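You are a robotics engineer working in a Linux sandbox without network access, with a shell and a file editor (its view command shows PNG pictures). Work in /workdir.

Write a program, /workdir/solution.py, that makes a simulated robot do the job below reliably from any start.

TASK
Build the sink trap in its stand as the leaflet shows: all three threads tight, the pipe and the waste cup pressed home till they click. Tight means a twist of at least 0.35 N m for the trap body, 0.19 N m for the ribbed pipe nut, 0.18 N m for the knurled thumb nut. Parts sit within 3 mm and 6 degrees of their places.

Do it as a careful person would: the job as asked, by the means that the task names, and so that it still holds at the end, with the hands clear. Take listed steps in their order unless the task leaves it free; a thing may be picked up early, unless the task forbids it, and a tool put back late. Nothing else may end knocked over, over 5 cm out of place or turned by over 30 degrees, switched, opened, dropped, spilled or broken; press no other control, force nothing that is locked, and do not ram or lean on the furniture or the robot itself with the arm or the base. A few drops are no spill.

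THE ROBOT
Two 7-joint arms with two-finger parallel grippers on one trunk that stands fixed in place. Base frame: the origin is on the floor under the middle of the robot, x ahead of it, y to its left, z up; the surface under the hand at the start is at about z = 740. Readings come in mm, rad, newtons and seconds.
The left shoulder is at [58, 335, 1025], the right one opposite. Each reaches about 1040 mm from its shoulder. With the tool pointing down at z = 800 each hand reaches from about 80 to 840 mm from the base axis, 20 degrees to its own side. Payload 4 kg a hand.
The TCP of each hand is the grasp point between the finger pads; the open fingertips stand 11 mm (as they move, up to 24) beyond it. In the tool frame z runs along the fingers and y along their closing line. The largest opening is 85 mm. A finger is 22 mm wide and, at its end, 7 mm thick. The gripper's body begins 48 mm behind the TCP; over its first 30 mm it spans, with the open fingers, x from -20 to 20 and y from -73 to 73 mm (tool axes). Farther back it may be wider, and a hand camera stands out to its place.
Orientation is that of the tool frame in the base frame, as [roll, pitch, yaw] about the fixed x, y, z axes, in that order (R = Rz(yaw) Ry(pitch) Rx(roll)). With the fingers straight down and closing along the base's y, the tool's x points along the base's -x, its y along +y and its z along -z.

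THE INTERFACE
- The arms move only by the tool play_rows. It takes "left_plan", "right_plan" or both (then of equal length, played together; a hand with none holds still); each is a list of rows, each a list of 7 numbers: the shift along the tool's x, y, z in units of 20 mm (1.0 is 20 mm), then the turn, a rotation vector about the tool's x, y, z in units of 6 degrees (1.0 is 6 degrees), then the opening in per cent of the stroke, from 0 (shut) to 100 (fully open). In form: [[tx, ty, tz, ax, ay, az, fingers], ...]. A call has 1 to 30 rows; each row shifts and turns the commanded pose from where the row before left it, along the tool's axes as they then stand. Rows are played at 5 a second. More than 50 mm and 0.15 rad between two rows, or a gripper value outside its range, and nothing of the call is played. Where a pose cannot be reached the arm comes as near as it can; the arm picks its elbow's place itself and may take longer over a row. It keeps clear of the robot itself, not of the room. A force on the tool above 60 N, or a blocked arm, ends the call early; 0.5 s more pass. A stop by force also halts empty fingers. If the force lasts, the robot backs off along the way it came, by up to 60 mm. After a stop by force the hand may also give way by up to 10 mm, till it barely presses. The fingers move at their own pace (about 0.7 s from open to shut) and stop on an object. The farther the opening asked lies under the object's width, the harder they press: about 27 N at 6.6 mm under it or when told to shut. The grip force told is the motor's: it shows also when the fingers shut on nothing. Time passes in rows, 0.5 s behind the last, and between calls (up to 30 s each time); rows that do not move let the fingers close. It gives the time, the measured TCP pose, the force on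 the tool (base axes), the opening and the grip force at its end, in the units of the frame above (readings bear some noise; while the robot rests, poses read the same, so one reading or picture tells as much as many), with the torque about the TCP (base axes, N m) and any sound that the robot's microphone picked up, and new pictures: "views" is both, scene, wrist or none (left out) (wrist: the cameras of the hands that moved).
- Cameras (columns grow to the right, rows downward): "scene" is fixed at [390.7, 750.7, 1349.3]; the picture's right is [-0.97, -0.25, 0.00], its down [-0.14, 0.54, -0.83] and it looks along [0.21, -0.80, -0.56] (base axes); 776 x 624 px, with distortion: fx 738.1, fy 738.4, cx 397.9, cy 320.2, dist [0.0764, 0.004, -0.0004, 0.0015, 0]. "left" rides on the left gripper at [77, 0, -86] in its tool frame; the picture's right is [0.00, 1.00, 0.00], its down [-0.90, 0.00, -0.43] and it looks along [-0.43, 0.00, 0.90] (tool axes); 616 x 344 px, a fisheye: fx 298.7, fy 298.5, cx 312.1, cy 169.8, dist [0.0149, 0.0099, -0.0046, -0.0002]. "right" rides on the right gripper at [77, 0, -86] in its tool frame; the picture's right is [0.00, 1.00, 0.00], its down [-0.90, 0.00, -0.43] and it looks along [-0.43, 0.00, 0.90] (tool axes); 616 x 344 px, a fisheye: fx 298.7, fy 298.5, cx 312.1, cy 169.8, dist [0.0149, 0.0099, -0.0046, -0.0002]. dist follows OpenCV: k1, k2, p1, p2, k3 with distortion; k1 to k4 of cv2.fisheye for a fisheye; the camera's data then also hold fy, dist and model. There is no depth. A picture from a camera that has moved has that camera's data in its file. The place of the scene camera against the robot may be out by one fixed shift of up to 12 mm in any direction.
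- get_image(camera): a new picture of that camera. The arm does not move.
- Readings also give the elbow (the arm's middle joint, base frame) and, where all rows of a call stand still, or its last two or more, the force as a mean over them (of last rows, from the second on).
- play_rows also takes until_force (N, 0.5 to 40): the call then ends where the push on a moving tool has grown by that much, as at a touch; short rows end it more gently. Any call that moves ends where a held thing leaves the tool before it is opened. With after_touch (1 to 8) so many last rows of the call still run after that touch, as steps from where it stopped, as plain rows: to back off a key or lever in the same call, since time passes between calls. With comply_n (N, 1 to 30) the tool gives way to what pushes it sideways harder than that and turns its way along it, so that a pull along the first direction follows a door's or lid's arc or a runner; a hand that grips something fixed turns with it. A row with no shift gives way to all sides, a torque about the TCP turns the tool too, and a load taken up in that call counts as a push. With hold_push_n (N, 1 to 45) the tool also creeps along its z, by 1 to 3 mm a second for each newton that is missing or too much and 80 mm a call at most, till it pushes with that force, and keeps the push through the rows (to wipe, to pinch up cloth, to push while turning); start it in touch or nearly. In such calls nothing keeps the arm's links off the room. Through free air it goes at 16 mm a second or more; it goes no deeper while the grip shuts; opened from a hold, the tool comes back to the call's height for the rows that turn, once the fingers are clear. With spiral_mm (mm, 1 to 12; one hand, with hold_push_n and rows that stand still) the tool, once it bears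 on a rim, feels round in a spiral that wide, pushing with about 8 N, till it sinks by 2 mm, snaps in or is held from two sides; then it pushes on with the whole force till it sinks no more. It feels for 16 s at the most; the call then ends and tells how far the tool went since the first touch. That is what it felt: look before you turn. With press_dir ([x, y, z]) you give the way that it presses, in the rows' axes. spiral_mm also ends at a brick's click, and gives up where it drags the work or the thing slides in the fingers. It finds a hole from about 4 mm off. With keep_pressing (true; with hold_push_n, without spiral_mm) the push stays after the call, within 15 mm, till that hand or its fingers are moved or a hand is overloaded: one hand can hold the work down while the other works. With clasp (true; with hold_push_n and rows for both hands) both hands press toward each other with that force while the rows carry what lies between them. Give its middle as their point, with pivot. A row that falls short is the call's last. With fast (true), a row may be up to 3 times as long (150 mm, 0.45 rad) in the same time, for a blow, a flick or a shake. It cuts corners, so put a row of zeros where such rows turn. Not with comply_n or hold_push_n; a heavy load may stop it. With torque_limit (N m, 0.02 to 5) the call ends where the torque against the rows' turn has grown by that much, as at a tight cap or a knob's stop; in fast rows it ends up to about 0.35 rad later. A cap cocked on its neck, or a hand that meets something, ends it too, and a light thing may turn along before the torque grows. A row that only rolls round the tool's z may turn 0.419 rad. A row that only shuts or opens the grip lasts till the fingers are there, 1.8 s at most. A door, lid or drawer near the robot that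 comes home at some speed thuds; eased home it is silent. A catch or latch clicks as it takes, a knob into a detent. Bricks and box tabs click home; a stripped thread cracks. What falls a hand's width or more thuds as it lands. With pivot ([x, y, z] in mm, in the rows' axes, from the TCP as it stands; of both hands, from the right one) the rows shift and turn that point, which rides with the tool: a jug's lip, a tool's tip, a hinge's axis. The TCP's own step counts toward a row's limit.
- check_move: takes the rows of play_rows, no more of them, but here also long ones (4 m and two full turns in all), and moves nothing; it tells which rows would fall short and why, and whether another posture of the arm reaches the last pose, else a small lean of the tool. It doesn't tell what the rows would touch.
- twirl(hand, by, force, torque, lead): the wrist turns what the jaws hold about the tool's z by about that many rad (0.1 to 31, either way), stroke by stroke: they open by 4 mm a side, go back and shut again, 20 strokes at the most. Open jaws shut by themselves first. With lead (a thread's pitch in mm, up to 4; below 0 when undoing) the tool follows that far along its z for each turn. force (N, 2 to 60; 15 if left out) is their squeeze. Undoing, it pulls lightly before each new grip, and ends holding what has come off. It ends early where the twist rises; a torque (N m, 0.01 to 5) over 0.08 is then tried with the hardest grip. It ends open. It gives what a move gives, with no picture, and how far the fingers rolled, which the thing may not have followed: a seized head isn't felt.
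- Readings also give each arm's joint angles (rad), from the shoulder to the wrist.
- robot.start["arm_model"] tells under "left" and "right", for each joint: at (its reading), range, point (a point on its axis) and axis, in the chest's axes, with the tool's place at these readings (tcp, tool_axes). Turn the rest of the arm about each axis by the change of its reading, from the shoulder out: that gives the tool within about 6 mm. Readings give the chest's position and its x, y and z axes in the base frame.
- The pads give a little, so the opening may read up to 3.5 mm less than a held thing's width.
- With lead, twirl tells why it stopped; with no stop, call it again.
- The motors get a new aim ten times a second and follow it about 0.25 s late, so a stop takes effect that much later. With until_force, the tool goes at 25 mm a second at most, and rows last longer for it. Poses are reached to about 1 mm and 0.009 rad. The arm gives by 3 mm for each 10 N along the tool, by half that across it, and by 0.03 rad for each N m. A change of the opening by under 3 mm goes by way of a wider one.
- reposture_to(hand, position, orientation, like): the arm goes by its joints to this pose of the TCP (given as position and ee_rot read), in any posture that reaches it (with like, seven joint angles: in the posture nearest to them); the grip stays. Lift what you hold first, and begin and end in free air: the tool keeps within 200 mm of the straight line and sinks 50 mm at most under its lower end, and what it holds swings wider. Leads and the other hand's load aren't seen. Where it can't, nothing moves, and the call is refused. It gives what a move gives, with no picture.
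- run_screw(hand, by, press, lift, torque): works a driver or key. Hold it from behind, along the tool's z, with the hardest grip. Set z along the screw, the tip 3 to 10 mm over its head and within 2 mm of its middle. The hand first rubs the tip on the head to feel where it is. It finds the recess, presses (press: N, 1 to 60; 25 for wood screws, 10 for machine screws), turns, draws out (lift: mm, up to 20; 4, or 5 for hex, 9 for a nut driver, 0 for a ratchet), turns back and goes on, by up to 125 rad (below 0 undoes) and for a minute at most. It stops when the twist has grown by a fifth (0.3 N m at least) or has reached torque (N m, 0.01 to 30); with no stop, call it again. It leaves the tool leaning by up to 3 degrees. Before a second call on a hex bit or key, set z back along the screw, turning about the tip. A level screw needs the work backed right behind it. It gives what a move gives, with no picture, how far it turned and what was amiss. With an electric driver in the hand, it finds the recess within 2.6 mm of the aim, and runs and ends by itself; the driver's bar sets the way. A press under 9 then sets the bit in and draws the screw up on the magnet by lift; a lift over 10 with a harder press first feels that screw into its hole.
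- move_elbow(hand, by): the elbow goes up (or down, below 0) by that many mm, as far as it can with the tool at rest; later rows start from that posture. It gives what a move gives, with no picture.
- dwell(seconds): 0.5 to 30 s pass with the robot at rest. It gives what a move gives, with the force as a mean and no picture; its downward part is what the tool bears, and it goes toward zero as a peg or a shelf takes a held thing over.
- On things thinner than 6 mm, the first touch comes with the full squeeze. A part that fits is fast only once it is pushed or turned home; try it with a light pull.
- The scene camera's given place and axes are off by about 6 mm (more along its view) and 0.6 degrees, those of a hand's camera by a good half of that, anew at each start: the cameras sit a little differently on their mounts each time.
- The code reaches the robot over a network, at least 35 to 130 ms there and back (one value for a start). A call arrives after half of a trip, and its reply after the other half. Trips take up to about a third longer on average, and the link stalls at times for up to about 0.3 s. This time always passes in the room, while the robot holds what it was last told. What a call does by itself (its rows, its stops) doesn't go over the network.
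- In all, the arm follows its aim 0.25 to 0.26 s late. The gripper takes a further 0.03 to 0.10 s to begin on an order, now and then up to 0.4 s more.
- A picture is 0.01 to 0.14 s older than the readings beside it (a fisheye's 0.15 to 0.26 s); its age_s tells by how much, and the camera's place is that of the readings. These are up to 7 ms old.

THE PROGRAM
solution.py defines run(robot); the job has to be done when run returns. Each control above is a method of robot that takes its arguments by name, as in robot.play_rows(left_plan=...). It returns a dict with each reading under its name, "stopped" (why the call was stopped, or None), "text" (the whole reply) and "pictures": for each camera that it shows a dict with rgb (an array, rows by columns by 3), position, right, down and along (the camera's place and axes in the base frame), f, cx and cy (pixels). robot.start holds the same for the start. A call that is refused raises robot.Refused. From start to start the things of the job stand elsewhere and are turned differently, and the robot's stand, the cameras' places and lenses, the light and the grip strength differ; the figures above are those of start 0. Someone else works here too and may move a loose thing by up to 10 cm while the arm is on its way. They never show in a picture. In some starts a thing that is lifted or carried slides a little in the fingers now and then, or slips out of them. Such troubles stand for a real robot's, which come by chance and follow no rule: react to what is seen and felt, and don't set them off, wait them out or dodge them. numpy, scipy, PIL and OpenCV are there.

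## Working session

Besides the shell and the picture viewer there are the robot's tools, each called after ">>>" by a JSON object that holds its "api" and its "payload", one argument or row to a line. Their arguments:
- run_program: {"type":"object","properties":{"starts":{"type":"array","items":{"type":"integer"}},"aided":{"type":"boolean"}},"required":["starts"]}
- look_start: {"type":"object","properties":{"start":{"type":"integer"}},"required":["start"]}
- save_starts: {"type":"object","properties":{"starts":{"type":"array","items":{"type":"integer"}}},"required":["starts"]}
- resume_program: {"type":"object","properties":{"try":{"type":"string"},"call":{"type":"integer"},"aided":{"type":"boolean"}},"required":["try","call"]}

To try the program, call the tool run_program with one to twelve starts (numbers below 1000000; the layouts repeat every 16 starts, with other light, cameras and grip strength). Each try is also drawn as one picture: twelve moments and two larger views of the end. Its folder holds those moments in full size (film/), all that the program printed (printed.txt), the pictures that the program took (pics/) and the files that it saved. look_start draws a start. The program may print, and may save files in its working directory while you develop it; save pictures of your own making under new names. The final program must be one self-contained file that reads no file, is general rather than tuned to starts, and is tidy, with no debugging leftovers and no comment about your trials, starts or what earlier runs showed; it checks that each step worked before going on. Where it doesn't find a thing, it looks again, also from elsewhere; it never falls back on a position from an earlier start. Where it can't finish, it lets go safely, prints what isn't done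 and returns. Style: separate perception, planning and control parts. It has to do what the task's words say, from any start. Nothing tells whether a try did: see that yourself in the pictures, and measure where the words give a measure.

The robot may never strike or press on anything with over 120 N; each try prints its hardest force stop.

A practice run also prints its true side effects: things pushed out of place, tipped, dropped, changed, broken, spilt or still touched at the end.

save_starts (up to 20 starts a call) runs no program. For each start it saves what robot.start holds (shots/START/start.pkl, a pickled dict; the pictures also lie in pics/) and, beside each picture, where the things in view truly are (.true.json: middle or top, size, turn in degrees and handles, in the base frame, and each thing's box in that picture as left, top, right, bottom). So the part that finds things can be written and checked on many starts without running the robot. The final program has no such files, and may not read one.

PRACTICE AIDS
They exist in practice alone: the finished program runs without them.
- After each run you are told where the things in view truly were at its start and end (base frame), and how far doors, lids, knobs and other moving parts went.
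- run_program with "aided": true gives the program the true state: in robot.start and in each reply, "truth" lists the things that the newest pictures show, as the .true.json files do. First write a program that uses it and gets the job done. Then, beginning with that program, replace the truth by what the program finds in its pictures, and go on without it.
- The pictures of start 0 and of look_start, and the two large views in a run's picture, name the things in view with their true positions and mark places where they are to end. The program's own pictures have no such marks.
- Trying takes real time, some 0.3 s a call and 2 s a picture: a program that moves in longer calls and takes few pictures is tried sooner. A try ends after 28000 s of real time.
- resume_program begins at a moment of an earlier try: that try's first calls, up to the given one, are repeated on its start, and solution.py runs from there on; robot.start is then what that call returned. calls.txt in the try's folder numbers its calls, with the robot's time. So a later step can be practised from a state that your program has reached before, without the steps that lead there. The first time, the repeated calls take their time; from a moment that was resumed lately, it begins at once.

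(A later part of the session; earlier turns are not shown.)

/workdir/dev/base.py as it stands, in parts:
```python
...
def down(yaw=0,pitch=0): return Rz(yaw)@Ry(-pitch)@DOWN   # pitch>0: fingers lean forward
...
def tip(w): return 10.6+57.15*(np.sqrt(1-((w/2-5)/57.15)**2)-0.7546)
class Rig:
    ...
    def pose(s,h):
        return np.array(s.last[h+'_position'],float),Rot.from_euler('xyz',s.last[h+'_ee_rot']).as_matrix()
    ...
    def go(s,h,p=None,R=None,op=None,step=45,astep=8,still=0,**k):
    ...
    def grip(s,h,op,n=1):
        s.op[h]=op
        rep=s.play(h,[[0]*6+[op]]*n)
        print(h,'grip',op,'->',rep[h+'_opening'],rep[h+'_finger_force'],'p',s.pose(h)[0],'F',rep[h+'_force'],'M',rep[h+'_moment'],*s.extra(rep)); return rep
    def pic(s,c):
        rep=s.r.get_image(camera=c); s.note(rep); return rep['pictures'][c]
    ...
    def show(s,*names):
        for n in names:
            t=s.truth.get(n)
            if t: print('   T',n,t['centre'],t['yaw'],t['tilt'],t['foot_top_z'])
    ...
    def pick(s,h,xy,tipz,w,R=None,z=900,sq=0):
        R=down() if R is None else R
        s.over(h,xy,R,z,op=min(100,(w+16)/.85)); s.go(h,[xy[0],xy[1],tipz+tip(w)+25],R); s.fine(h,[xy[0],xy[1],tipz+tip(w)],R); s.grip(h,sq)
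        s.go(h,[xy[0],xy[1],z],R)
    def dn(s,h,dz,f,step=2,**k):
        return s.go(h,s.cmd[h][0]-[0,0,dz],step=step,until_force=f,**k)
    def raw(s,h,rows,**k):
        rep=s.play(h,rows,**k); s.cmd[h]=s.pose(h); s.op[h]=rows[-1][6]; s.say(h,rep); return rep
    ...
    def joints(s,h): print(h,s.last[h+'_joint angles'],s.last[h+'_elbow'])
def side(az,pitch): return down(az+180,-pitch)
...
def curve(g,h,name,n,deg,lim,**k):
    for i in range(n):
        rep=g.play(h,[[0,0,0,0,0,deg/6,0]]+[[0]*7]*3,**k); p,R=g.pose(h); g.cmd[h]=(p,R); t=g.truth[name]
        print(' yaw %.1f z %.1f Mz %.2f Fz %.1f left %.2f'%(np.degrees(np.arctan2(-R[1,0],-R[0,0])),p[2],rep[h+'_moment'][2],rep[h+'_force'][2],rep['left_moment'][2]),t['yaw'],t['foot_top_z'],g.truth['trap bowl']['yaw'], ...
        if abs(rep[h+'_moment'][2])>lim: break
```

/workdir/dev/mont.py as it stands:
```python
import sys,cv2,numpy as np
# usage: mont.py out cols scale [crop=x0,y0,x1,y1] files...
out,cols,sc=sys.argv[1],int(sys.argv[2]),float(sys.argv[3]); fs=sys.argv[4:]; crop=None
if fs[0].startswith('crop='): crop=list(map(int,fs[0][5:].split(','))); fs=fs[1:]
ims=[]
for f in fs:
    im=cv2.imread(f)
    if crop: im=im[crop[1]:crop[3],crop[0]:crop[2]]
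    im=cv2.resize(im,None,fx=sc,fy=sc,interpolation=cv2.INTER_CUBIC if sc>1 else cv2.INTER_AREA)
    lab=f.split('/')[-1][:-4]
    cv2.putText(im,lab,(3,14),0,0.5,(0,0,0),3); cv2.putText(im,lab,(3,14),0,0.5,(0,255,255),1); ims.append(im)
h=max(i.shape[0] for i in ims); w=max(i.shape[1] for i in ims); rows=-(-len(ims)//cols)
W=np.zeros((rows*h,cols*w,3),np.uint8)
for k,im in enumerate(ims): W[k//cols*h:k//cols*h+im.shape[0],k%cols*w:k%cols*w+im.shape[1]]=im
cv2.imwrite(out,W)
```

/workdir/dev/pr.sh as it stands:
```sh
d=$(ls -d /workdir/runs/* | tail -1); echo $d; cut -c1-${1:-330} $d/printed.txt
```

View /workdir/w/lay.png

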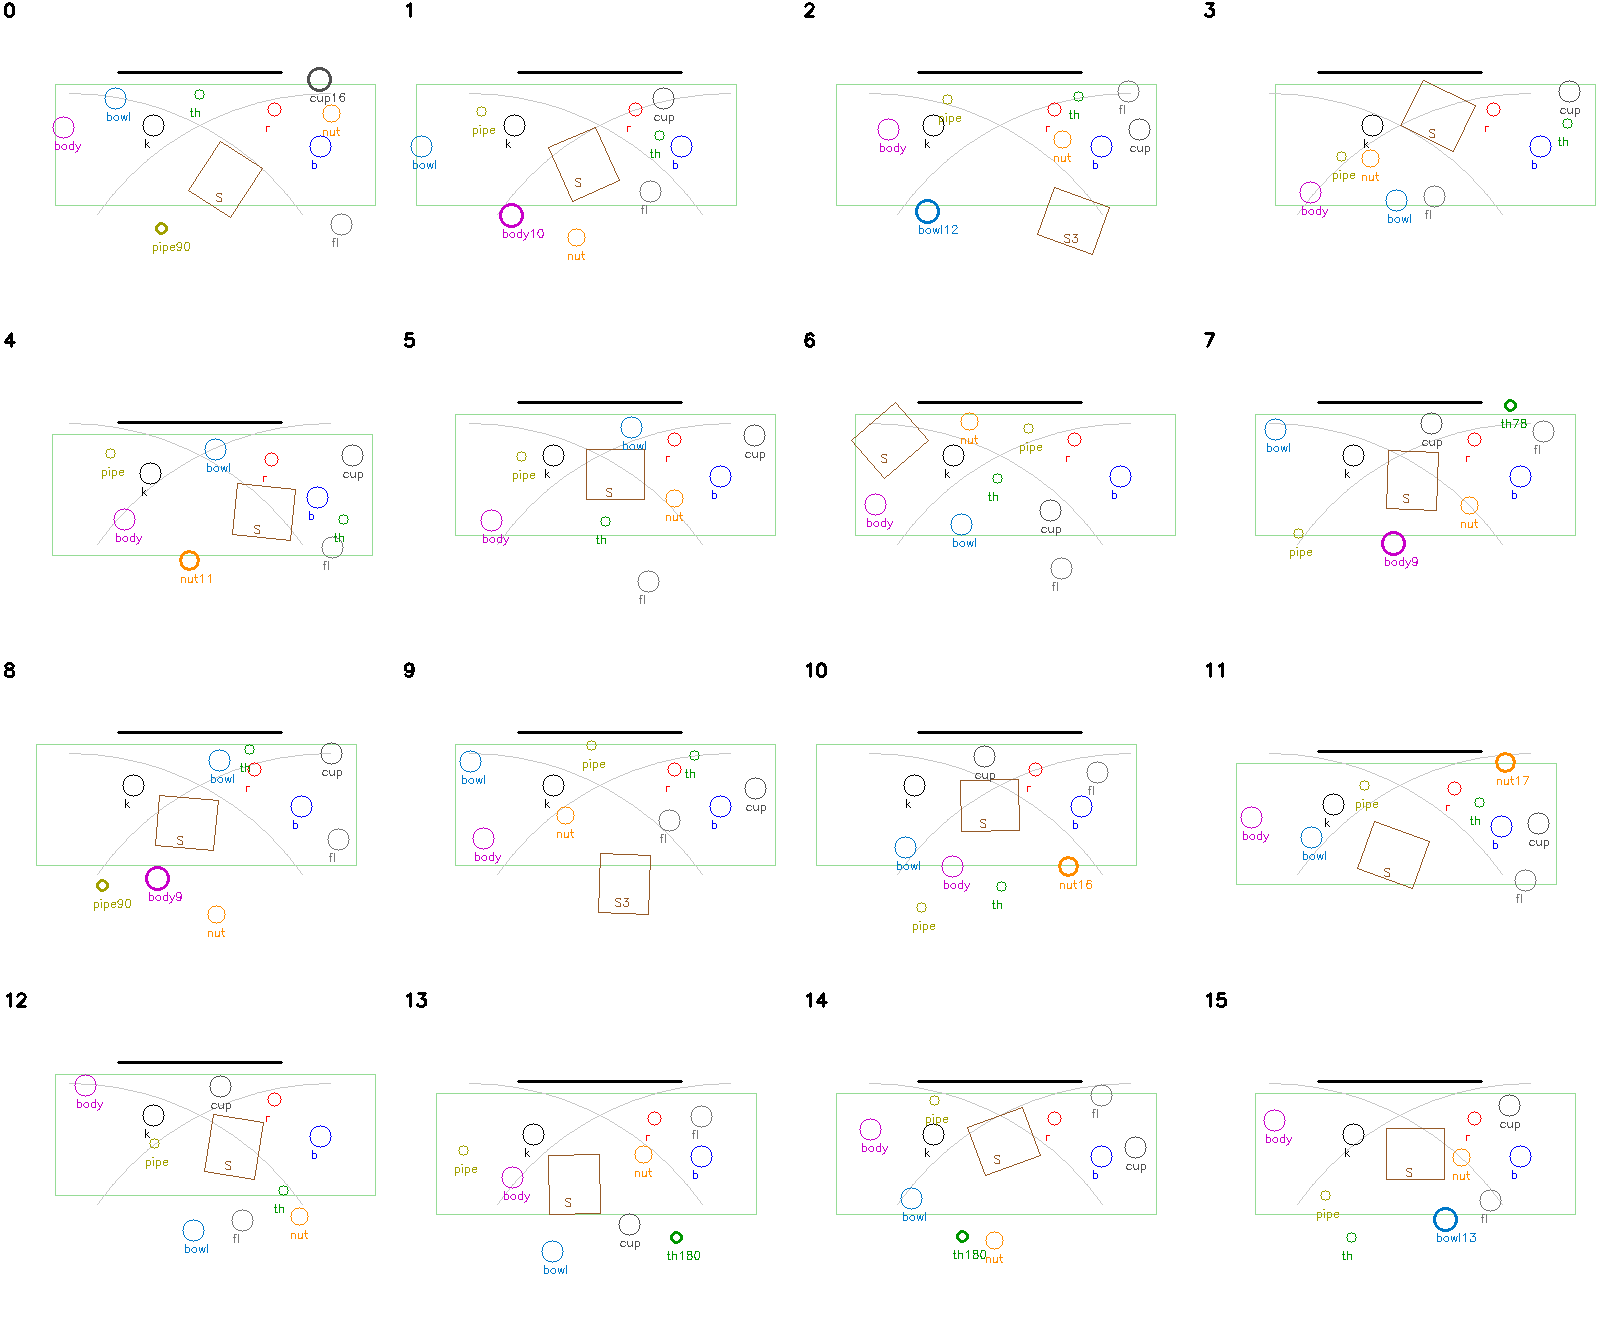

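```bash
cd /workdir; tail -30 runs/028_start11/calls.txt | head -12; cat > dev/e27.py <<'E'
def exact(g,h,p):
    p=np.array(p,float)
    g.go(h,g.cmd[h][0]+p-g.pose(h)[0],still=1)
    for i in range(3):
        e=p-g.pose(h)[0]
        if np.linalg.norm(e[:2])<.45: break
        g.go(h,g.cmd[h][0]+e*.7)
def run(robot):
    g=Rig(robot)
    g.op['left']=0
    h='right'; S=np.array([526.2,18.2]); n='knurled thumb nut'
    g.go(h,[600,-200,1050])
    g.grip('left',100); p,R=g.pose('left'); g.go('left',p-R[:,2]*70); R2=side(-55,88)
    P=np.array([S[0],S[1],953.])-R2[:,2]*8
    g.go('left',P-R2[:,2]*70,R2,still=2); g.pic('left'); exact(g,'left',P); g.grip('left',0); g.pic('left'); g.joints('left'); g.show('waste cup','inlet pipe','trap bowl','sink gasket')
    g.pick(h,[659,-203],747+17,28,z=1000); g.show(n)
    g.go(h,[560,-100,1040]); g.go(h,[S[0],S[1],1040],down(20)); exact(g,h,[S[0],S[1],980+17+tip(28)]); g.show(n); g.pic('left')
    g.dn(h,30,3,step=1); g.show(n,'steel waste flange'); g.pic('left')
    for k in range(3):
        g.raw(h,[[0,0,0,0,0,3.5,0]]*15,hold_push_n=2,torque_limit=.1); g.show(n,'waste cup','steel waste flange')
        g.grip(h,40/.85); p,R=g.pose(h); y=np.degrees(np.arctan2(-R[1,0],-R[0,0])); y=y-360 if y>40 else y
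        g.raw(h,[[0,0,0,0,0,-(20-y)/15/6,40/.85]]*15); exact(g,h,[S[0],S[1],p[2]]); g.grip(h,0)
    g.pic('left')
    g.raw(h,[[0,0,0,0,0,1,0]]*30,hold_push_n=2,torque_limit=.07); g.show(n,'waste cup')
    curve(g,h,n,25,4,.6); g.show(n,'waste cup','inlet pipe','steel waste flange','sink gasket'); g.pic('left')
E
cat dev/base.py dev/e27.py > solution.py
```

```text
396 581.7 s play_rows
397 586.6 s play_rows
398 586.7 s get_image
399 587.6 s play_rows
400 588.8 s play_rows
401 588.8 s get_image
402 591.3 s play_rows
403 593.3 s play_rows
404 594.9 s play_rows
405 595.8 s play_rows
406 596.6 s play_rows
407 597.7 s play_rows
```

>>> {"api": "resume_program", "payload": {
  "try": "028_start11",
  "call": 401,
  "aided": true
}}

```text
start 11: the program ran to its end; ended at 714 s after 76 calls; force stops 0; side effects: trap cup is still touched; trap knob is still touched; picture: runs/029_start11/film.png
truly, at the start (base frame, mm): trap stand middle [526.0, 17.0, 769.0], turned -110.0 degrees; trap bowl middle [570.0, 227.0, 778.0], turned -16.0 degrees; bowl seal middle [655.0, 170.0, 756.0], turned -90.0 degrees; pipe seal middle [695.0, -140.0, 757.0], turned -90.0 degrees; sink gasket middle [600.0, -260.0, 756.0], turned -90.0 degrees; steel waste flange middle [461.0, -322.0, 754.0], turned -160.0 degrees; trap body middle [623.0, 380.0, 781.0], turned -116.0 degrees; inlet pipe middle [705.0, 92.0, 786.0], turned -176.0 degrees; ribbed pipe nut middle [763.0, -271.0, 756.0], turned -30.0 degrees; waste cup middle [606.0, -356.0, 771.0], turned -157.0 degrees; knurled thumb nut middle [659.0, -203.0, 762.0], turned 100.0 degrees; green drying board middle [605.0, 10.0, 747.0], turned -90.0 degrees
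truly, at the end (base frame, mm): trap stand middle [526.0, 18.0, 769.0], turned -110.0 degrees; trap bowl middle [526.0, 18.0, 798.0], turned 18.0 degrees; bowl seal middle [526.0, 18.0, 819.0], turned -94.0 degrees; sink gasket middle [526.0, 17.0, 970.0], turned -100.0 degrees; steel waste flange middle [527.0, 17.0, 967.0], turned -160.0 degrees; trap body middle [536.0, 15.0, 855.0], turned -18.0 degrees; inlet pipe middle [526.0, 18.0, 904.0], turned -177.0 degrees; ribbed pipe nut middle [526.0, 18.0, 890.0], turned -39.0 degrees; waste cup middle [526.0, 17.0, 951.0], turned -156.0 degrees; knurled thumb nut middle [526.0, 17.0, 981.0], turned -24.0 degrees; green drying board middle [605.0, 10.0, 747.0], turned -90.0 degrees; sink trap leaflet middle [884.0, 26.0, 873.0], turned -92.0 degrees
0.3] M [0.0, 0.03, 0.02]
r at [ 525.7   17.9 1005.9] ypr [-159.77    0.2    -0.11] F [-2.6, -1.7, 0.5] M [-0.03, -0.05, 0.01] op 28.2 40.3 j7 -0.464 t 680.2
   T knurled thumb nut [527.0, 18.0, 981.0] 76.0 0 [966.0, 997.0]
   T waste cup [527.0, 18.0, 951.0] -156.0 0 [927.0, 976.0]
 yaw -164.2 z 1005.9 Mz 0.02 Fz 1.3 left -0.05 71.0 [966.0, 997.0] 18.0 28.2
 yaw -167.9 z 1005.9 Mz -0.01 Fz 0.3 left -0.02 68.0 [966.0, 997.0] 18.0 28.2
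 yaw -172.0 z 1005.9 Mz 0.02 Fz 0.3 left 0.01 64.0 [966.0, 997.0] 18.0 28.2
 yaw -176.1 z 1005.8 Mz 0.04 Fz 1.3 left 0.02 60.0 [966.0, 997.0] 18.0 28.2
 yaw 179.8 z 1005.8 Mz 0.03 Fz 1.4 left 0.00 55.0 [966.0, 997.0] 18.0 28.2
 yaw 176.0 z 1005.8 Mz 0.02 Fz -0.2 left -0.02 52.0 [966.0, 997.0] 18.0 28.2
 yaw 171.8 z 1005.8 Mz 0.03 Fz 1.5 left 0.00 48.0 [966.0, 997.0] 18.0 28.2
 yaw 168.0 z 1005.8 Mz 0.00 Fz -0.1 left 0.06 44.0 [966.0, 997.0] 19.0 28.2
 yaw 164.0 z 1005.8 Mz -0.01 Fz 0.7 left -0.02 40.0 [966.0, 997.0] 18.0 28.2
 yaw 160.0 z 1005.8 Mz 0.04 Fz 1.0 left 0.02 36.0 [966.0, 997.0] 18.0 28.2
 yaw 156.2 z 1005.8 Mz 0.06 Fz 0.9 left -0.05 32.0 [966.0, 997.0] 18.0 28.2
 yaw 151.9 z 1005.7 Mz 0.01 Fz 1.2 left 0.00 28.0 [966.0, 997.0] 18.0 28.2
 yaw 147.9 z 1005.6 Mz 0.03 Fz 0.6 left 0.00 24.0 [966.0, 997.0] 18.0 28.2
 yaw 144.0 z 1005.6 Mz 0.02 Fz 0.7 left -0.01 20.0 [966.0, 997.0] 18.0 28.2
 yaw 139.9 z 1005.6 Mz 0.02 Fz 1.0 left 0.01 16.0 [966.0, 997.0] 18.0 28.2
 yaw 136.1 z 1005.6 Mz 0.03 Fz 2.4 left 0.00 12.0 [966.0, 997.0] 18.0 28.2
 yaw 132.1 z 1005.6 Mz -0.01 Fz 2.7 left 0.02 8.0 [966.0, 997.0] 18.0 28.2
 yaw 128.1 z 1005.6 Mz 0.03 Fz 0.3 left 0.06 4.0 [966.0, 997.0] 18.0 28.2
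 yaw 124.0 z 1005.6 Mz 0.01 Fz 0.3 left 0.00 0.0 [966.0, 997.0] 18.0 28.2
 yaw 119.8 z 1005.6 Mz 0.00 Fz 0.5 left 0.00 -4.0 [966.0, 997.0] 18.0 28.2
 yaw 116.0 z 1005.5 Mz 0.01 Fz -0.6 left -0.01 -8.0 [965.0, 997.0] 18.0 28.2
 yaw 112.0 z 1005.5 Mz 0.01 Fz 0.8 left -0.04 -12.0 [965.0, 997.0] 18.0 28.2
 yaw 108.2 z 1005.4 Mz 0.02 Fz 0.0 left -0.03 -16.0 [965.0, 997.0] 18.0 28.2
 yaw 104.0 z 1005.4 Mz 0.03 Fz 0.4 left -0.04 -20.0 [965.0, 997.0] 18.0 28.2
 yaw 100.2 z 1005.4 Mz -0.02 Fz -0.6 left 0.00 -24.0 [965.0, 997.0] 18.0 28.2
   T knurled thumb nut [526.0, 17.0, 981.0] -24.0 0 [965.0, 997.0]
   T waste cup [526.0, 17.0, 951.0] -156.0 0 [927.0, 976.0]
   T inlet pipe [526.0, 18.0, 904.0] -177.0 0 [865.0, 943.0]
   T steel waste flange [527.0, 17.0, 967.0] -160.0 0 [960.0, 975.0]
   T sink gasket [526.0, 17.0, 970.0] -100.0 0 [967.0, 972.0]
```

```bash
cd /workdir; sh dev/pr.sh 220 | head -70; python3 dev/mont.py w/m.png 3 0.85 $(ls runs/029_start11/pics/*left.png | tail -6)
```

```text
/workdir/runs/029_start11
left grip 100 -> 85.0 0.1 p [523.3  22.2 809.8] F [0.1, -1.0, 0.2] M [0.0, 0.01, -0.03]
left grip 0 -> 55.5 40.7 p [521.6  24.1 953.2] F [-0.3, 0.5, 0.0] M [0.02, -0.01, 0.02]
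left [-0.003, 0.958, -0.237, 2.356, 0.801, -1.503, 0.248] [401.3, 337.9, 1263.9]
   T waste cup [526.0, 18.0, 951.0] -156.0 0 [927.0, 975.0]
   T inlet pipe [526.0, 18.0, 904.0] -177.0 0 [865.0, 943.0]
   T trap bowl [526.0, 18.0, 798.0] 19.0 0 [767.0, 829.0]
   T sink gasket [526.0, 18.0, 970.0] -100.0 0 [967.0, 972.0]
right grip 0 -> 27.5 40.7 p [ 658.7 -203.   787.7] F [-0.6, 1.0, 1.3] M [0.01, 0.0, -0.02]
   T knurled thumb nut [657.0, -202.0, 974.0] 101.0 0 [958.0, 989.0]
   T knurled thumb nut [527.0, 18.0, 995.0] 121.0 0 [980.0, 1011.0]
r at [ 526.2   17.5 1014.3] err [-2.05  0.39 24.22] rot [ 0.18 -0.06  0.09] F [-0.7, -0.1, -0.8] M [0.03, 0.06, 0.0] op 27.5 41.0 t 615.9 stopped in row 9 (right hand): FORCE
   T knurled thumb nut [526.0, 18.0, 989.0] 121.0 0 [974.0, 1005.0]
   T steel waste flange [527.0, 18.0, 967.0] -160.0 0 [960.0, 975.0]
r at [ 526.2   17.6 1008.7] ypr [65.01  0.24  0.11] F [-0.3, -0.7, 3.2] M [-0.05, 0.01, 0.0] op 27.5 40.9 j7 -2.463 t 624.7
   T knurled thumb nut [526.0, 18.0, 984.0] 166.0 0 [968.0, 999.0]
   T waste cup [526.0, 18.0, 951.0] -156.0 0 [927.0, 975.0]
   T steel waste flange [527.0, 18.0, 967.0] -160.0 0 [960.0, 975.0]
right grip 47.05882352941177 -> 40.4 0.2 p [ 525.9   17.2 1007.9] F [-0.9, -0.2, 0.1] M [-0.01, 0.02, 0.04]
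r at [ 526.1   16.8 1008.3] ypr [19.97  0.13  0.36] F [-0.2, -1.0, -0.6] M [0.0, 0.04, -0.03] op 40.4 0.1 j7 2.416 t 632.0
right grip 0 -> 27.9 40.6 p [ 526.8   18.5 1008.4] F [0.8, -1.7, 0.2] M [-0.01, -0.03, 0.01]
r at [ 526.3   18.6 1007.4] ypr [65.12  0.03  0.14] F [0.5, -1.0, 0.6] M [0.01, -0.03, 0.0] op 27.9 41.0 j7 -2.601 t 645.1
   T knurled thumb nut [526.0, 18.0, 983.0] -149.0 0 [967.0, 998.0]
   T waste cup [526.0, 18.0, 951.0] -156.0 0 [927.0, 975.0]
   T steel waste flange [527.0, 18.0, 967.0] -160.0 0 [960.0, 975.0]
right grip 47.05882352941177 -> 40.3 0.1 p [ 526.4   18.6 1007.3] F [0.8, -0.7, 0.0] M [-0.03, 0.01, -0.03]
r at [ 526.4   18.4 1006.6] ypr [20.2   0.11  0.3 ] F [-0.5, -0.5, 0.0] M [-0.01, 0.01, 0.0] op 40.3 0.1 j7 2.44 t 651.8
right grip 0 -> 27.4 40.7 p [ 527.    18.3 1007.8] F [0.8, 0.0, 2.1] M [-0.06, -0.01, 0.03]
r at [ 526.1   18.6 1006.8] ypr [64.66  0.01  0.19] F [-0.2, -0.3, 0.0] M [-0.02, 0.0, 0.01] op 27.4 40.7 j7 -2.583 t 662.7
   T knurled thumb nut [526.0, 18.0, 982.0] -104.0 0 [966.0, 997.0]
   T waste cup [526.0, 18.0, 951.0] -156.0 0 [927.0, 976.0]
   T steel waste flange [526.0, 18.0, 967.0] -160.0 0 [960.0, 975.0]
right grip 47.05882352941177 -> 40.3 0.0 p [ 526.1   18.6 1006.3] F [-0.2, -0.7, 0.1] M [0.02, 0.01, 0.02]
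r at [ 527.1   18.1 1006.7] ypr [20.32 -0.02  0.29] F [0.9, 0.2, -0.2] M [0.0, 0.0, 0.0] op 40.3 0.2 j7 2.409 t 669.3
right grip 0 -> 28.2 41.1 p [ 526.9   17.9 1006.3] F [0.4, -0.3, -0.3] M [0.0, 0.03, 0.02]
r at [ 525.7   17.9 1005.9] ypr [-159.77    0.2    -0.11] F [-2.6, -1.7, 0.5] M [-0.03, -0.05, 0.01] op 28.2 40.3 j7 -0.464 t 680.2
   T knurled thumb nut [527.0, 18.0, 981.0] 76.0 0 [966.0, 997.0]
   T waste cup [527.0, 18.0, 951.0] -156.0 0 [927.0, 976.0]
 yaw -164.2 z 1005.9 Mz 0.02 Fz 1.3 left -0.05 71.0 [966.0, 997.0] 18.0 28.2
 yaw -167.9 z 1005.9 Mz -0.01 Fz 0.3 left -0.02 68.0 [966.0, 997.0] 18.0 28.2
 yaw -172.0 z 1005.9 Mz 0.02 Fz 0.3 left 0.01 64.0 [966.0, 997.0] 18.0 28.2
 yaw -176.1 z 1005.8 Mz 0.04 Fz 1.3 left 0.02 60.0 [966.0, 997.0] 18.0 28.2
 yaw 179.8 z 1005.8 Mz 0.03 Fz 1.4 left 0.00 55.0 [966.0, 997.0] 18.0 28.2
 yaw 176.0 z 1005.8 Mz 0.02 Fz -0.2 left -0.02 52.0 [966.0, 997.0] 18.0 28.2
 yaw 171.8 z 1005.8 Mz 0.03 Fz 1.5 left 0.00 48.0 [966.0, 997.0] 18.0 28.2
 yaw 168.0 z 1005.8 Mz 0.00 Fz -0.1 left 0.06 44.0 [966.0, 997.0] 19.0 28.2
 yaw 164.0 z 1005.8 Mz -0.01 Fz 0.7 left -0.02 40.0 [966.0, 997.0] 18.0 28.2
 yaw 160.0 z 1005.8 Mz 0.04 Fz 1.0 left 0.02 36.0 [966.0, 997.0] 18.0 28.2
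 yaw 156.2 z 1005.8 Mz 0.06 Fz 0.9 left -0.05 32.0 [966.0, 997.0] 18.0 28.2
 yaw 151.9 z 1005.7 Mz 0.01 Fz 1.2 left 0.00 28.0 [966.0, 997.0] 18.0 28.2
 yaw 147.9 z 1005.6 Mz 0.03 Fz 0.6 left 0.00 24.0 [966.0, 997.0] 18.0 28.2
 yaw 144.0 z 1005.6 Mz 0.02 Fz 0.7 left -0.01 20.0 [966.0, 997.0] 18.0 28.2
 yaw 139.9 z 1005.6 Mz 0.02 Fz 1.0 left 0.01 16.0 [966.0, 997.0] 18.0 28.2
 yaw 136.1 z 1005.6 Mz 0.03 Fz 2.4 left 0.00 12.0 [966.0, 997.0] 18.0 28.2
 yaw 132.1 z 1005.6 Mz -0.01 Fz 2.7 left 0.02 8.0 [966.0, 997.0] 18.0 28.2
 yaw 128.1 z 1005.6 Mz 0.03 Fz 0.3 left 0.06 4.0 [966.0, 997.0] 18.0 28.2
 yaw 124.0 z 1005.6 Mz 0.01 Fz 0.3 left 0.00 0.0 [966.0, 997.0] 18.0 28.2
 yaw 119.8 z 1005.6 Mz 0.00 Fz 0.5 left 0.00 -4.0 [966.0, 997.0] 18.0 28.2
 yaw 116.0 z 1005.5 Mz 0.01 Fz -0.6 left -0.01 -8.0 [965.0, 997.0] 18.0 28.2
 yaw 112.0 z 1005.5 Mz 0.01 Fz 0.8 left -0.04 -12.0 [965.0, 997.0] 18.0 28.2
 yaw 108.2 z 1005.4 Mz 0.02 Fz 0.0 left -0.03 -16.0 [965.0, 997.0] 18.0 28.2
 yaw 104.0 z 1005.4 Mz 0.03 Fz 0.4 left -0.04 -20.0 [965.0, 997.0] 18.0 28.2
 yaw 100.2 z 1005.4 Mz -0.02 Fz -0.6 left 0.00 -24.0 [965.0, 997.0] 18.0 28.2
   T knurled thumb nut [526.0, 17.0, 981.0] -24.0 0 [965.0, 997.0]
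   T waste cup [526.0, 17.0, 951.0] -156.0 0 [927.0, 976.0]
   T inlet pipe [526.0, 18.0, 904.0] -177.0 0 [865.0, 943.0]
   T steel waste flange [527.0, 17.0, 967.0] -160.0 0 [960.0, 975.0]
   T sink gasket [526.0, 17.0, 970.0] -100.0 0 [967.0, 972.0]
```

View /workdir/w/m.png

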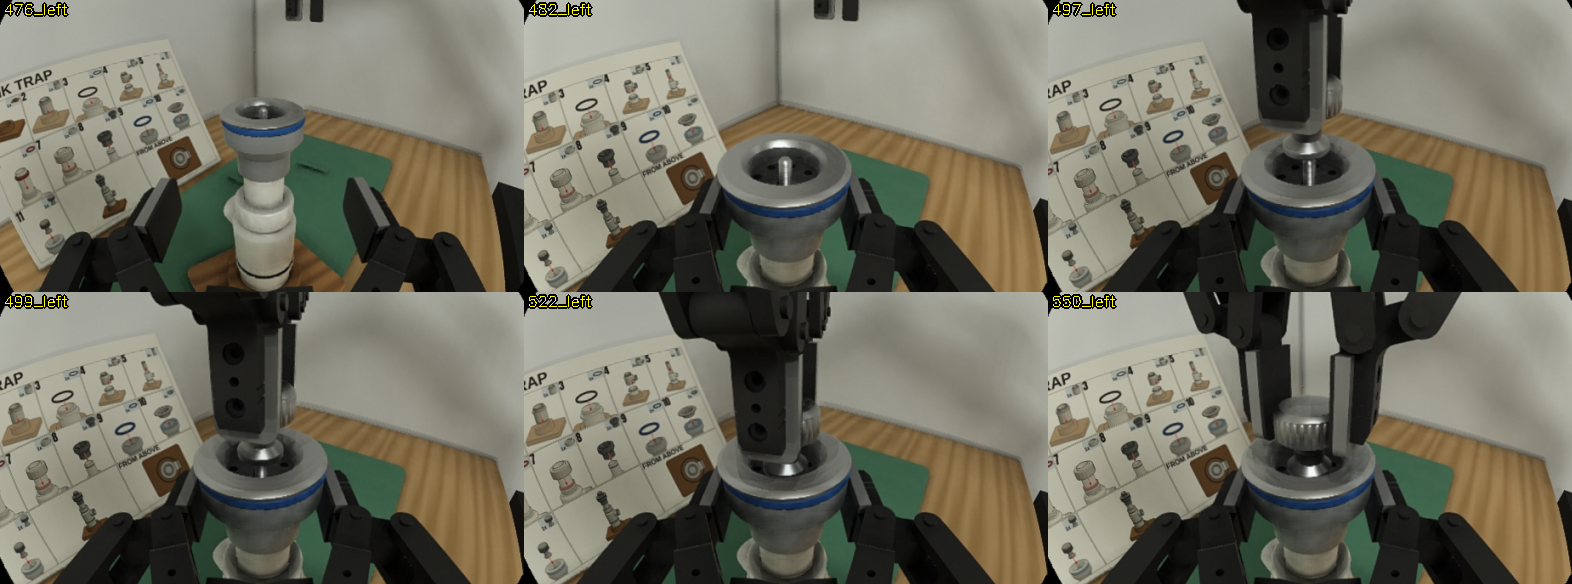

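```bash
cd /workdir; tail -1 runs/029_start11/calls.txt; cat > dev/e28.py <<'E'
def run(robot):
    g=Rig(robot)
    g.op['left']=0
    h='right'; S=np.array([526.2,17.8]); n='knurled thumb nut'; tot=1225
    for k in range(6):
        g.grip(h,40/.85); p,R=g.pose(h); y=np.degrees(np.arctan2(-R[1,0],-R[0,0])); y=y-360 if y>40 else y
        g.raw(h,[[0,0,0,0,0,-(20-y)/15/6,40/.85]]*15); g.grip(h,0)
        rep=g.raw(h,[[0,0,0,0,0,1.7,0]]*30,hold_push_n=2,torque_limit=.07); g.show(n,'waste cup')
        p,R=g.pose(h); y=np.degrees(np.arctan2(-R[1,0],-R[0,0])); y=y-360 if y>40 else y
        tot+=20-y; print('total',tot)
        if rep['stopped']: break
    curve(g,h,n,25,4,.6); g.show(n,'waste cup','inlet pipe','steel waste flange','sink gasket'); g.pic('left')
    curve(g,h,n,5,-3,.6)
E
cat dev/base.py dev/e28.py > solution.py
```

```text
477 714.0 s get_image
```

>>> {"api": "resume_program", "payload": {
  "try": "029_start11",
  "call": 477,
  "aided": true
}}

```text
start 11: the program ran to its end; ended at 815 s after 47 calls; force stops 0; side effects: trap cup is still touched; trap knob is still touched; picture: runs/030_start11/film.png
truly, at the start (base frame, mm): trap stand middle [526.0, 17.0, 769.0], turned -110.0 degrees; trap bowl middle [570.0, 227.0, 778.0], turned -16.0 degrees; bowl seal middle [655.0, 170.0, 756.0], turned -90.0 degrees; pipe seal middle [695.0, -140.0, 757.0], turned -90.0 degrees; sink gasket middle [600.0, -260.0, 756.0], turned -90.0 degrees; steel waste flange middle [461.0, -322.0, 754.0], turned -160.0 degrees; trap body middle [623.0, 380.0, 781.0], turned -116.0 degrees; inlet pipe middle [705.0, 92.0, 786.0], turned -176.0 degrees; ribbed pipe nut middle [763.0, -271.0, 756.0], turned -30.0 degrees; waste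 cup middle [606.0, -356.0, 771.0], turned -157.0 degrees; knurled thumb nut middle [659.0, -203.0, 762.0], turned 100.0 degrees; green drying board middle [605.0, 10.0, 747.0], turned -90.0 degrees
truly, at the end (base frame, mm): trap stand middle [526.0, 18.0, 769.0], turned -110.0 degrees; trap bowl middle [526.0, 18.0, 798.0], turned 19.0 degrees; bowl seal middle [526.0, 18.0, 820.0], turned -94.0 degrees; sink gasket middle [526.0, 18.0, 970.0], turned -99.0 degrees; steel waste flange middle [527.0, 18.0, 968.0], turned -159.0 degrees; trap body middle [536.0, 15.0, 856.0], turned -17.0 degrees; inlet pipe middle [526.0, 18.0, 905.0], turned -177.0 degrees; ribbed pipe nut middle [526.0, 18.0, 890.0], turned -38.0 degrees; waste cup middle [526.0, 18.0, 952.0], turned -156.0 degrees; knurled thumb nut middle [526.0, 18.0, 979.0], turned 52.0 degrees; green drying board middle [605.0, 10.0, 747.0], turned -90.0 degrees; sink trap leaflet middle [884.0, 26.0, 873.0], turned -92.0 degrees
[963.0, 994.0] 18.0 27.7
 yaw -39.7 z 1001.7 Mz 0.11 Fz 1.5 left -0.12 77.0 [963.0, 994.0] 18.0 27.7
 yaw -43.6 z 1001.7 Mz 0.17 Fz 0.0 left -0.17 73.0 [963.0, 994.0] 18.0 27.7
 yaw -47.5 z 1001.7 Mz 0.17 Fz -0.7 left -0.20 70.0 [963.0, 994.0] 18.0 27.7
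 yaw -51.3 z 1001.7 Mz 0.15 Fz -0.2 left -0.17 66.0 [963.0, 994.0] 18.0 27.7
 yaw -55.5 z 1001.7 Mz 0.26 Fz -0.6 left -0.30 62.0 [963.0, 994.0] 18.0 27.7
 yaw -59.4 z 1001.6 Mz 0.26 Fz -0.7 left -0.30 58.0 [963.0, 994.0] 18.0 27.7
 yaw -63.4 z 1001.5 Mz 0.18 Fz 0.4 left -0.15 55.0 [963.0, 994.0] 18.0 27.7
 yaw -67.1 z 1001.4 Mz 0.39 Fz 0.2 left -0.37 52.0 [963.0, 994.0] 18.0 27.7
 yaw -71.3 z 1001.2 Mz 0.33 Fz -0.1 left -0.35 50.0 [963.0, 994.0] 18.0 27.7
 yaw -75.3 z 1001.3 Mz 0.31 Fz 0.3 left -0.33 48.0 [963.0, 994.0] 18.0 28.1
 yaw -79.2 z 1001.4 Mz 0.21 Fz -2.0 left -0.20 48.0 [963.0, 994.0] 18.0 28.1
 yaw -83.4 z 1001.2 Mz 0.14 Fz -0.3 left -0.12 48.0 [963.0, 994.0] 18.0 27.5
 yaw -87.4 z 1001.3 Mz 0.20 Fz 0.1 left -0.18 47.0 [963.0, 994.0] 18.0 27.5
 yaw -91.1 z 1001.1 Mz 0.42 Fz 1.1 left -0.39 47.0 [963.0, 994.0] 18.0 27.5
 yaw -95.2 z 1001.2 Mz 0.28 Fz 1.1 left -0.25 47.0 [963.0, 994.0] 18.0 28.0
 yaw -99.3 z 1001.0 Mz 0.13 Fz -0.2 left -0.11 46.0 [963.0, 994.0] 18.0 28.0
 yaw -103.5 z 1001.1 Mz 0.08 Fz 0.0 left -0.10 47.0 [963.0, 994.0] 18.0 27.6
 yaw -107.4 z 1001.8 Mz 0.35 Fz -1.3 left -0.33 46.0 [964.0, 995.0] 18.0 27.6
 yaw -111.2 z 1001.6 Mz 0.33 Fz -0.9 left -0.40 46.0 [963.0, 994.0] 18.0 27.6
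 yaw -115.3 z 1001.5 Mz 0.26 Fz -0.8 left -0.19 45.0 [963.0, 994.0] 18.0 27.9
 yaw -119.4 z 1001.4 Mz 0.22 Fz -0.3 left -0.17 45.0 [963.0, 994.0] 18.0 27.9
 yaw -123.5 z 1001.6 Mz 0.15 Fz -1.0 left -0.12 45.0 [963.0, 994.0] 18.0 27.8
 yaw -127.4 z 1001.7 Mz 0.33 Fz -1.6 left -0.35 45.0 [963.0, 995.0] 18.0 27.8
   T knurled thumb nut [526.0, 17.0, 979.0] 45.0 0 [963.0, 995.0]
   T waste cup [526.0, 17.0, 952.0] -157.0 0 [928.0, 976.0]
   T inlet pipe [526.0, 17.0, 905.0] -178.0 0 [866.0, 944.0]
   T steel waste flange [526.0, 17.0, 968.0] -160.0 0 [960.0, 976.0]
   T sink gasket [526.0, 17.0, 970.0] -100.0 0 [968.0, 973.0]
 yaw -125.3 z 1001.3 Mz -0.18 Fz -0.2 left 0.20 46.0 [963.0, 994.0] 19.0 27.8
 yaw -122.1 z 1001.4 Mz -0.16 Fz -0.5 left 0.15 46.0 [963.0, 994.0] 19.0 27.8
 yaw -119.5 z 1001.3 Mz -0.39 Fz 0.0 left 0.39 47.0 [963.0, 994.0] 19.0 27.8
 yaw -116.4 z 1001.3 Mz -0.28 Fz -0.5 left 0.22 50.0 [963.0, 994.0] 19.0 27.8
 yaw -113.4 z 1001.5 Mz -0.33 Fz 0.3 left 0.34 52.0 [963.0, 994.0] 19.0 28.1
```

```bash
cd /workdir; sh dev/pr.sh 220 | grep -v "grip" | head -70
```

```text
/workdir/runs/030_start11
r at [ 526.8   17.3 1005. ] ypr [19.97  0.28  0.42] F [-0.2, 0.4, -0.3] M [0.04, -0.02, -0.02] op 40.2 0.1 j7 2.424 t 720.2
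r at [ 526.5   17.9 1004.6] ypr [73.72  0.15  0.22] F [-1.7, 0.4, 1.1] M [0.0, -0.05, -0.01] op 27.7 41.0 j7 -2.449 t 730.0
   T knurled thumb nut [526.0, 18.0, 980.0] 30.0 0 [965.0, 996.0]
   T waste cup [526.0, 18.0, 951.0] -156.0 0 [927.0, 976.0]
total 1531.2836709967678
r at [ 527.3   17.5 1004.8] ypr [20.09  0.11  0.3 ] F [-0.1, 0.0, -0.6] M [-0.03, 0.0, 0.03] op 40.2 0.0 j7 2.409 t 736.9
r at [ 526.8   18.  1003.6] ypr [73.89  0.19  0.29] F [-2.0, 1.5, 2.6] M [-0.1, 0.06, -0.02] op 27.4 41.1 j7 -2.459 t 746.8
   T knurled thumb nut [526.0, 17.0, 979.0] 83.0 0 [964.0, 995.0]
   T waste cup [526.0, 18.0, 951.0] -156.0 0 [927.0, 976.0]
total 1837.3954546549962
r at [ 526.2   17.9 1002.3] ypr [20.2   0.13  0.35] F [-0.8, 0.3, 0.2] M [0.02, -0.05, -0.04] op 40.5 0.1 j7 2.405 t 753.3
r at [ 526.4   18.1 1002.2] ypr [74.4   0.31  0.09] F [-0.9, -0.3, 0.5] M [-0.02, 0.13, 0.01] op 27.6 41.4 j7 -2.454 t 763.1
   T knurled thumb nut [526.0, 18.0, 978.0] 137.0 0 [963.0, 994.0]
   T waste cup [526.0, 18.0, 951.0] -156.0 0 [927.0, 976.0]
total 2142.991576297607
r at [ 526.3   17.  1001.6] ypr [20.14  0.03  0.09] F [-0.8, -0.9, -0.5] M [0.0, -0.01, 0.01] op 40.7 0.1 j7 2.398 t 769.6
r at [ 525.8   17.7 1001.8] ypr [-27.71  -0.1    0.18] F [1.5, -0.3, 0.5] M [0.03, 0.0, -0.05] op 27.7 40.5 j7 1.63 t 772.9 stopped in row 6 (right hand): the torque grew by the amount asked
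   T knurled thumb nut [526.0, 18.0, 978.0] 89.0 0 [963.0, 994.0]
   T waste cup [526.0, 18.0, 951.0] -156.0 0 [927.0, 975.0]
total 2190.699394351834
 yaw -31.5 z 1001.8 Mz 0.00 Fz 0.3 left -0.04 85.0 [963.0, 994.0] 18.0 27.7
 yaw -35.5 z 1001.7 Mz 0.09 Fz -0.7 left -0.09 81.0 [963.0, 994.0] 18.0 27.7
 yaw -39.7 z 1001.7 Mz 0.11 Fz 1.5 left -0.12 77.0 [963.0, 994.0] 18.0 27.7
 yaw -43.6 z 1001.7 Mz 0.17 Fz 0.0 left -0.17 73.0 [963.0, 994.0] 18.0 27.7
 yaw -47.5 z 1001.7 Mz 0.17 Fz -0.7 left -0.20 70.0 [963.0, 994.0] 18.0 27.7
 yaw -51.3 z 1001.7 Mz 0.15 Fz -0.2 left -0.17 66.0 [963.0, 994.0] 18.0 27.7
 yaw -55.5 z 1001.7 Mz 0.26 Fz -0.6 left -0.30 62.0 [963.0, 994.0] 18.0 27.7
 yaw -59.4 z 1001.6 Mz 0.26 Fz -0.7 left -0.30 58.0 [963.0, 994.0] 18.0 27.7
 yaw -63.4 z 1001.5 Mz 0.18 Fz 0.4 left -0.15 55.0 [963.0, 994.0] 18.0 27.7
 yaw -67.1 z 1001.4 Mz 0.39 Fz 0.2 left -0.37 52.0 [963.0, 994.0] 18.0 27.7
 yaw -71.3 z 1001.2 Mz 0.33 Fz -0.1 left -0.35 50.0 [963.0, 994.0] 18.0 27.7
 yaw -75.3 z 1001.3 Mz 0.31 Fz 0.3 left -0.33 48.0 [963.0, 994.0] 18.0 28.1
 yaw -79.2 z 1001.4 Mz 0.21 Fz -2.0 left -0.20 48.0 [963.0, 994.0] 18.0 28.1
 yaw -83.4 z 1001.2 Mz 0.14 Fz -0.3 left -0.12 48.0 [963.0, 994.0] 18.0 27.5
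 yaw -87.4 z 1001.3 Mz 0.20 Fz 0.1 left -0.18 47.0 [963.0, 994.0] 18.0 27.5
 yaw -91.1 z 1001.1 Mz 0.42 Fz 1.1 left -0.39 47.0 [963.0, 994.0] 18.0 27.5
 yaw -95.2 z 1001.2 Mz 0.28 Fz 1.1 left -0.25 47.0 [963.0, 994.0] 18.0 28.0
 yaw -99.3 z 1001.0 Mz 0.13 Fz -0.2 left -0.11 46.0 [963.0, 994.0] 18.0 28.0
 yaw -103.5 z 1001.1 Mz 0.08 Fz 0.0 left -0.10 47.0 [963.0, 994.0] 18.0 27.6
 yaw -107.4 z 1001.8 Mz 0.35 Fz -1.3 left -0.33 46.0 [964.0, 995.0] 18.0 27.6
 yaw -111.2 z 1001.6 Mz 0.33 Fz -0.9 left -0.40 46.0 [963.0, 994.0] 18.0 27.6
 yaw -115.3 z 1001.5 Mz 0.26 Fz -0.8 left -0.19 45.0 [963.0, 994.0] 18.0 27.9
 yaw -119.4 z 1001.4 Mz 0.22 Fz -0.3 left -0.17 45.0 [963.0, 994.0] 18.0 27.9
 yaw -123.5 z 1001.6 Mz 0.15 Fz -1.0 left -0.12 45.0 [963.0, 994.0] 18.0 27.8
 yaw -127.4 z 1001.7 Mz 0.33 Fz -1.6 left -0.35 45.0 [963.0, 995.0] 18.0 27.8
   T knurled thumb nut [526.0, 17.0, 979.0] 45.0 0 [963.0, 995.0]
   T waste cup [526.0, 17.0, 952.0] -157.0 0 [928.0, 976.0]
   T inlet pipe [526.0, 17.0, 905.0] -178.0 0 [866.0, 944.0]
   T steel waste flange [526.0, 17.0, 968.0] -160.0 0 [960.0, 976.0]
   T sink gasket [526.0, 17.0, 970.0] -100.0 0 [968.0, 973.0]
 yaw -125.3 z 1001.3 Mz -0.18 Fz -0.2 left 0.20 46.0 [963.0, 994.0] 19.0 27.8
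 yaw -122.1 z 1001.4 Mz -0.16 Fz -0.5 left 0.15 46.0 [963.0, 994.0] 19.0 27.8
 yaw -119.5 z 1001.3 Mz -0.39 Fz 0.0 left 0.39 47.0 [963.0, 994.0] 19.0 27.8
 yaw -116.4 z 1001.3 Mz -0.28 Fz -0.5 left 0.22 50.0 [963.0, 994.0] 19.0 27.8
 yaw -113.4 z 1001.5 Mz -0.33 Fz 0.3 left 0.34 52.0 [963.0, 994.0] 19.0 28.1
```

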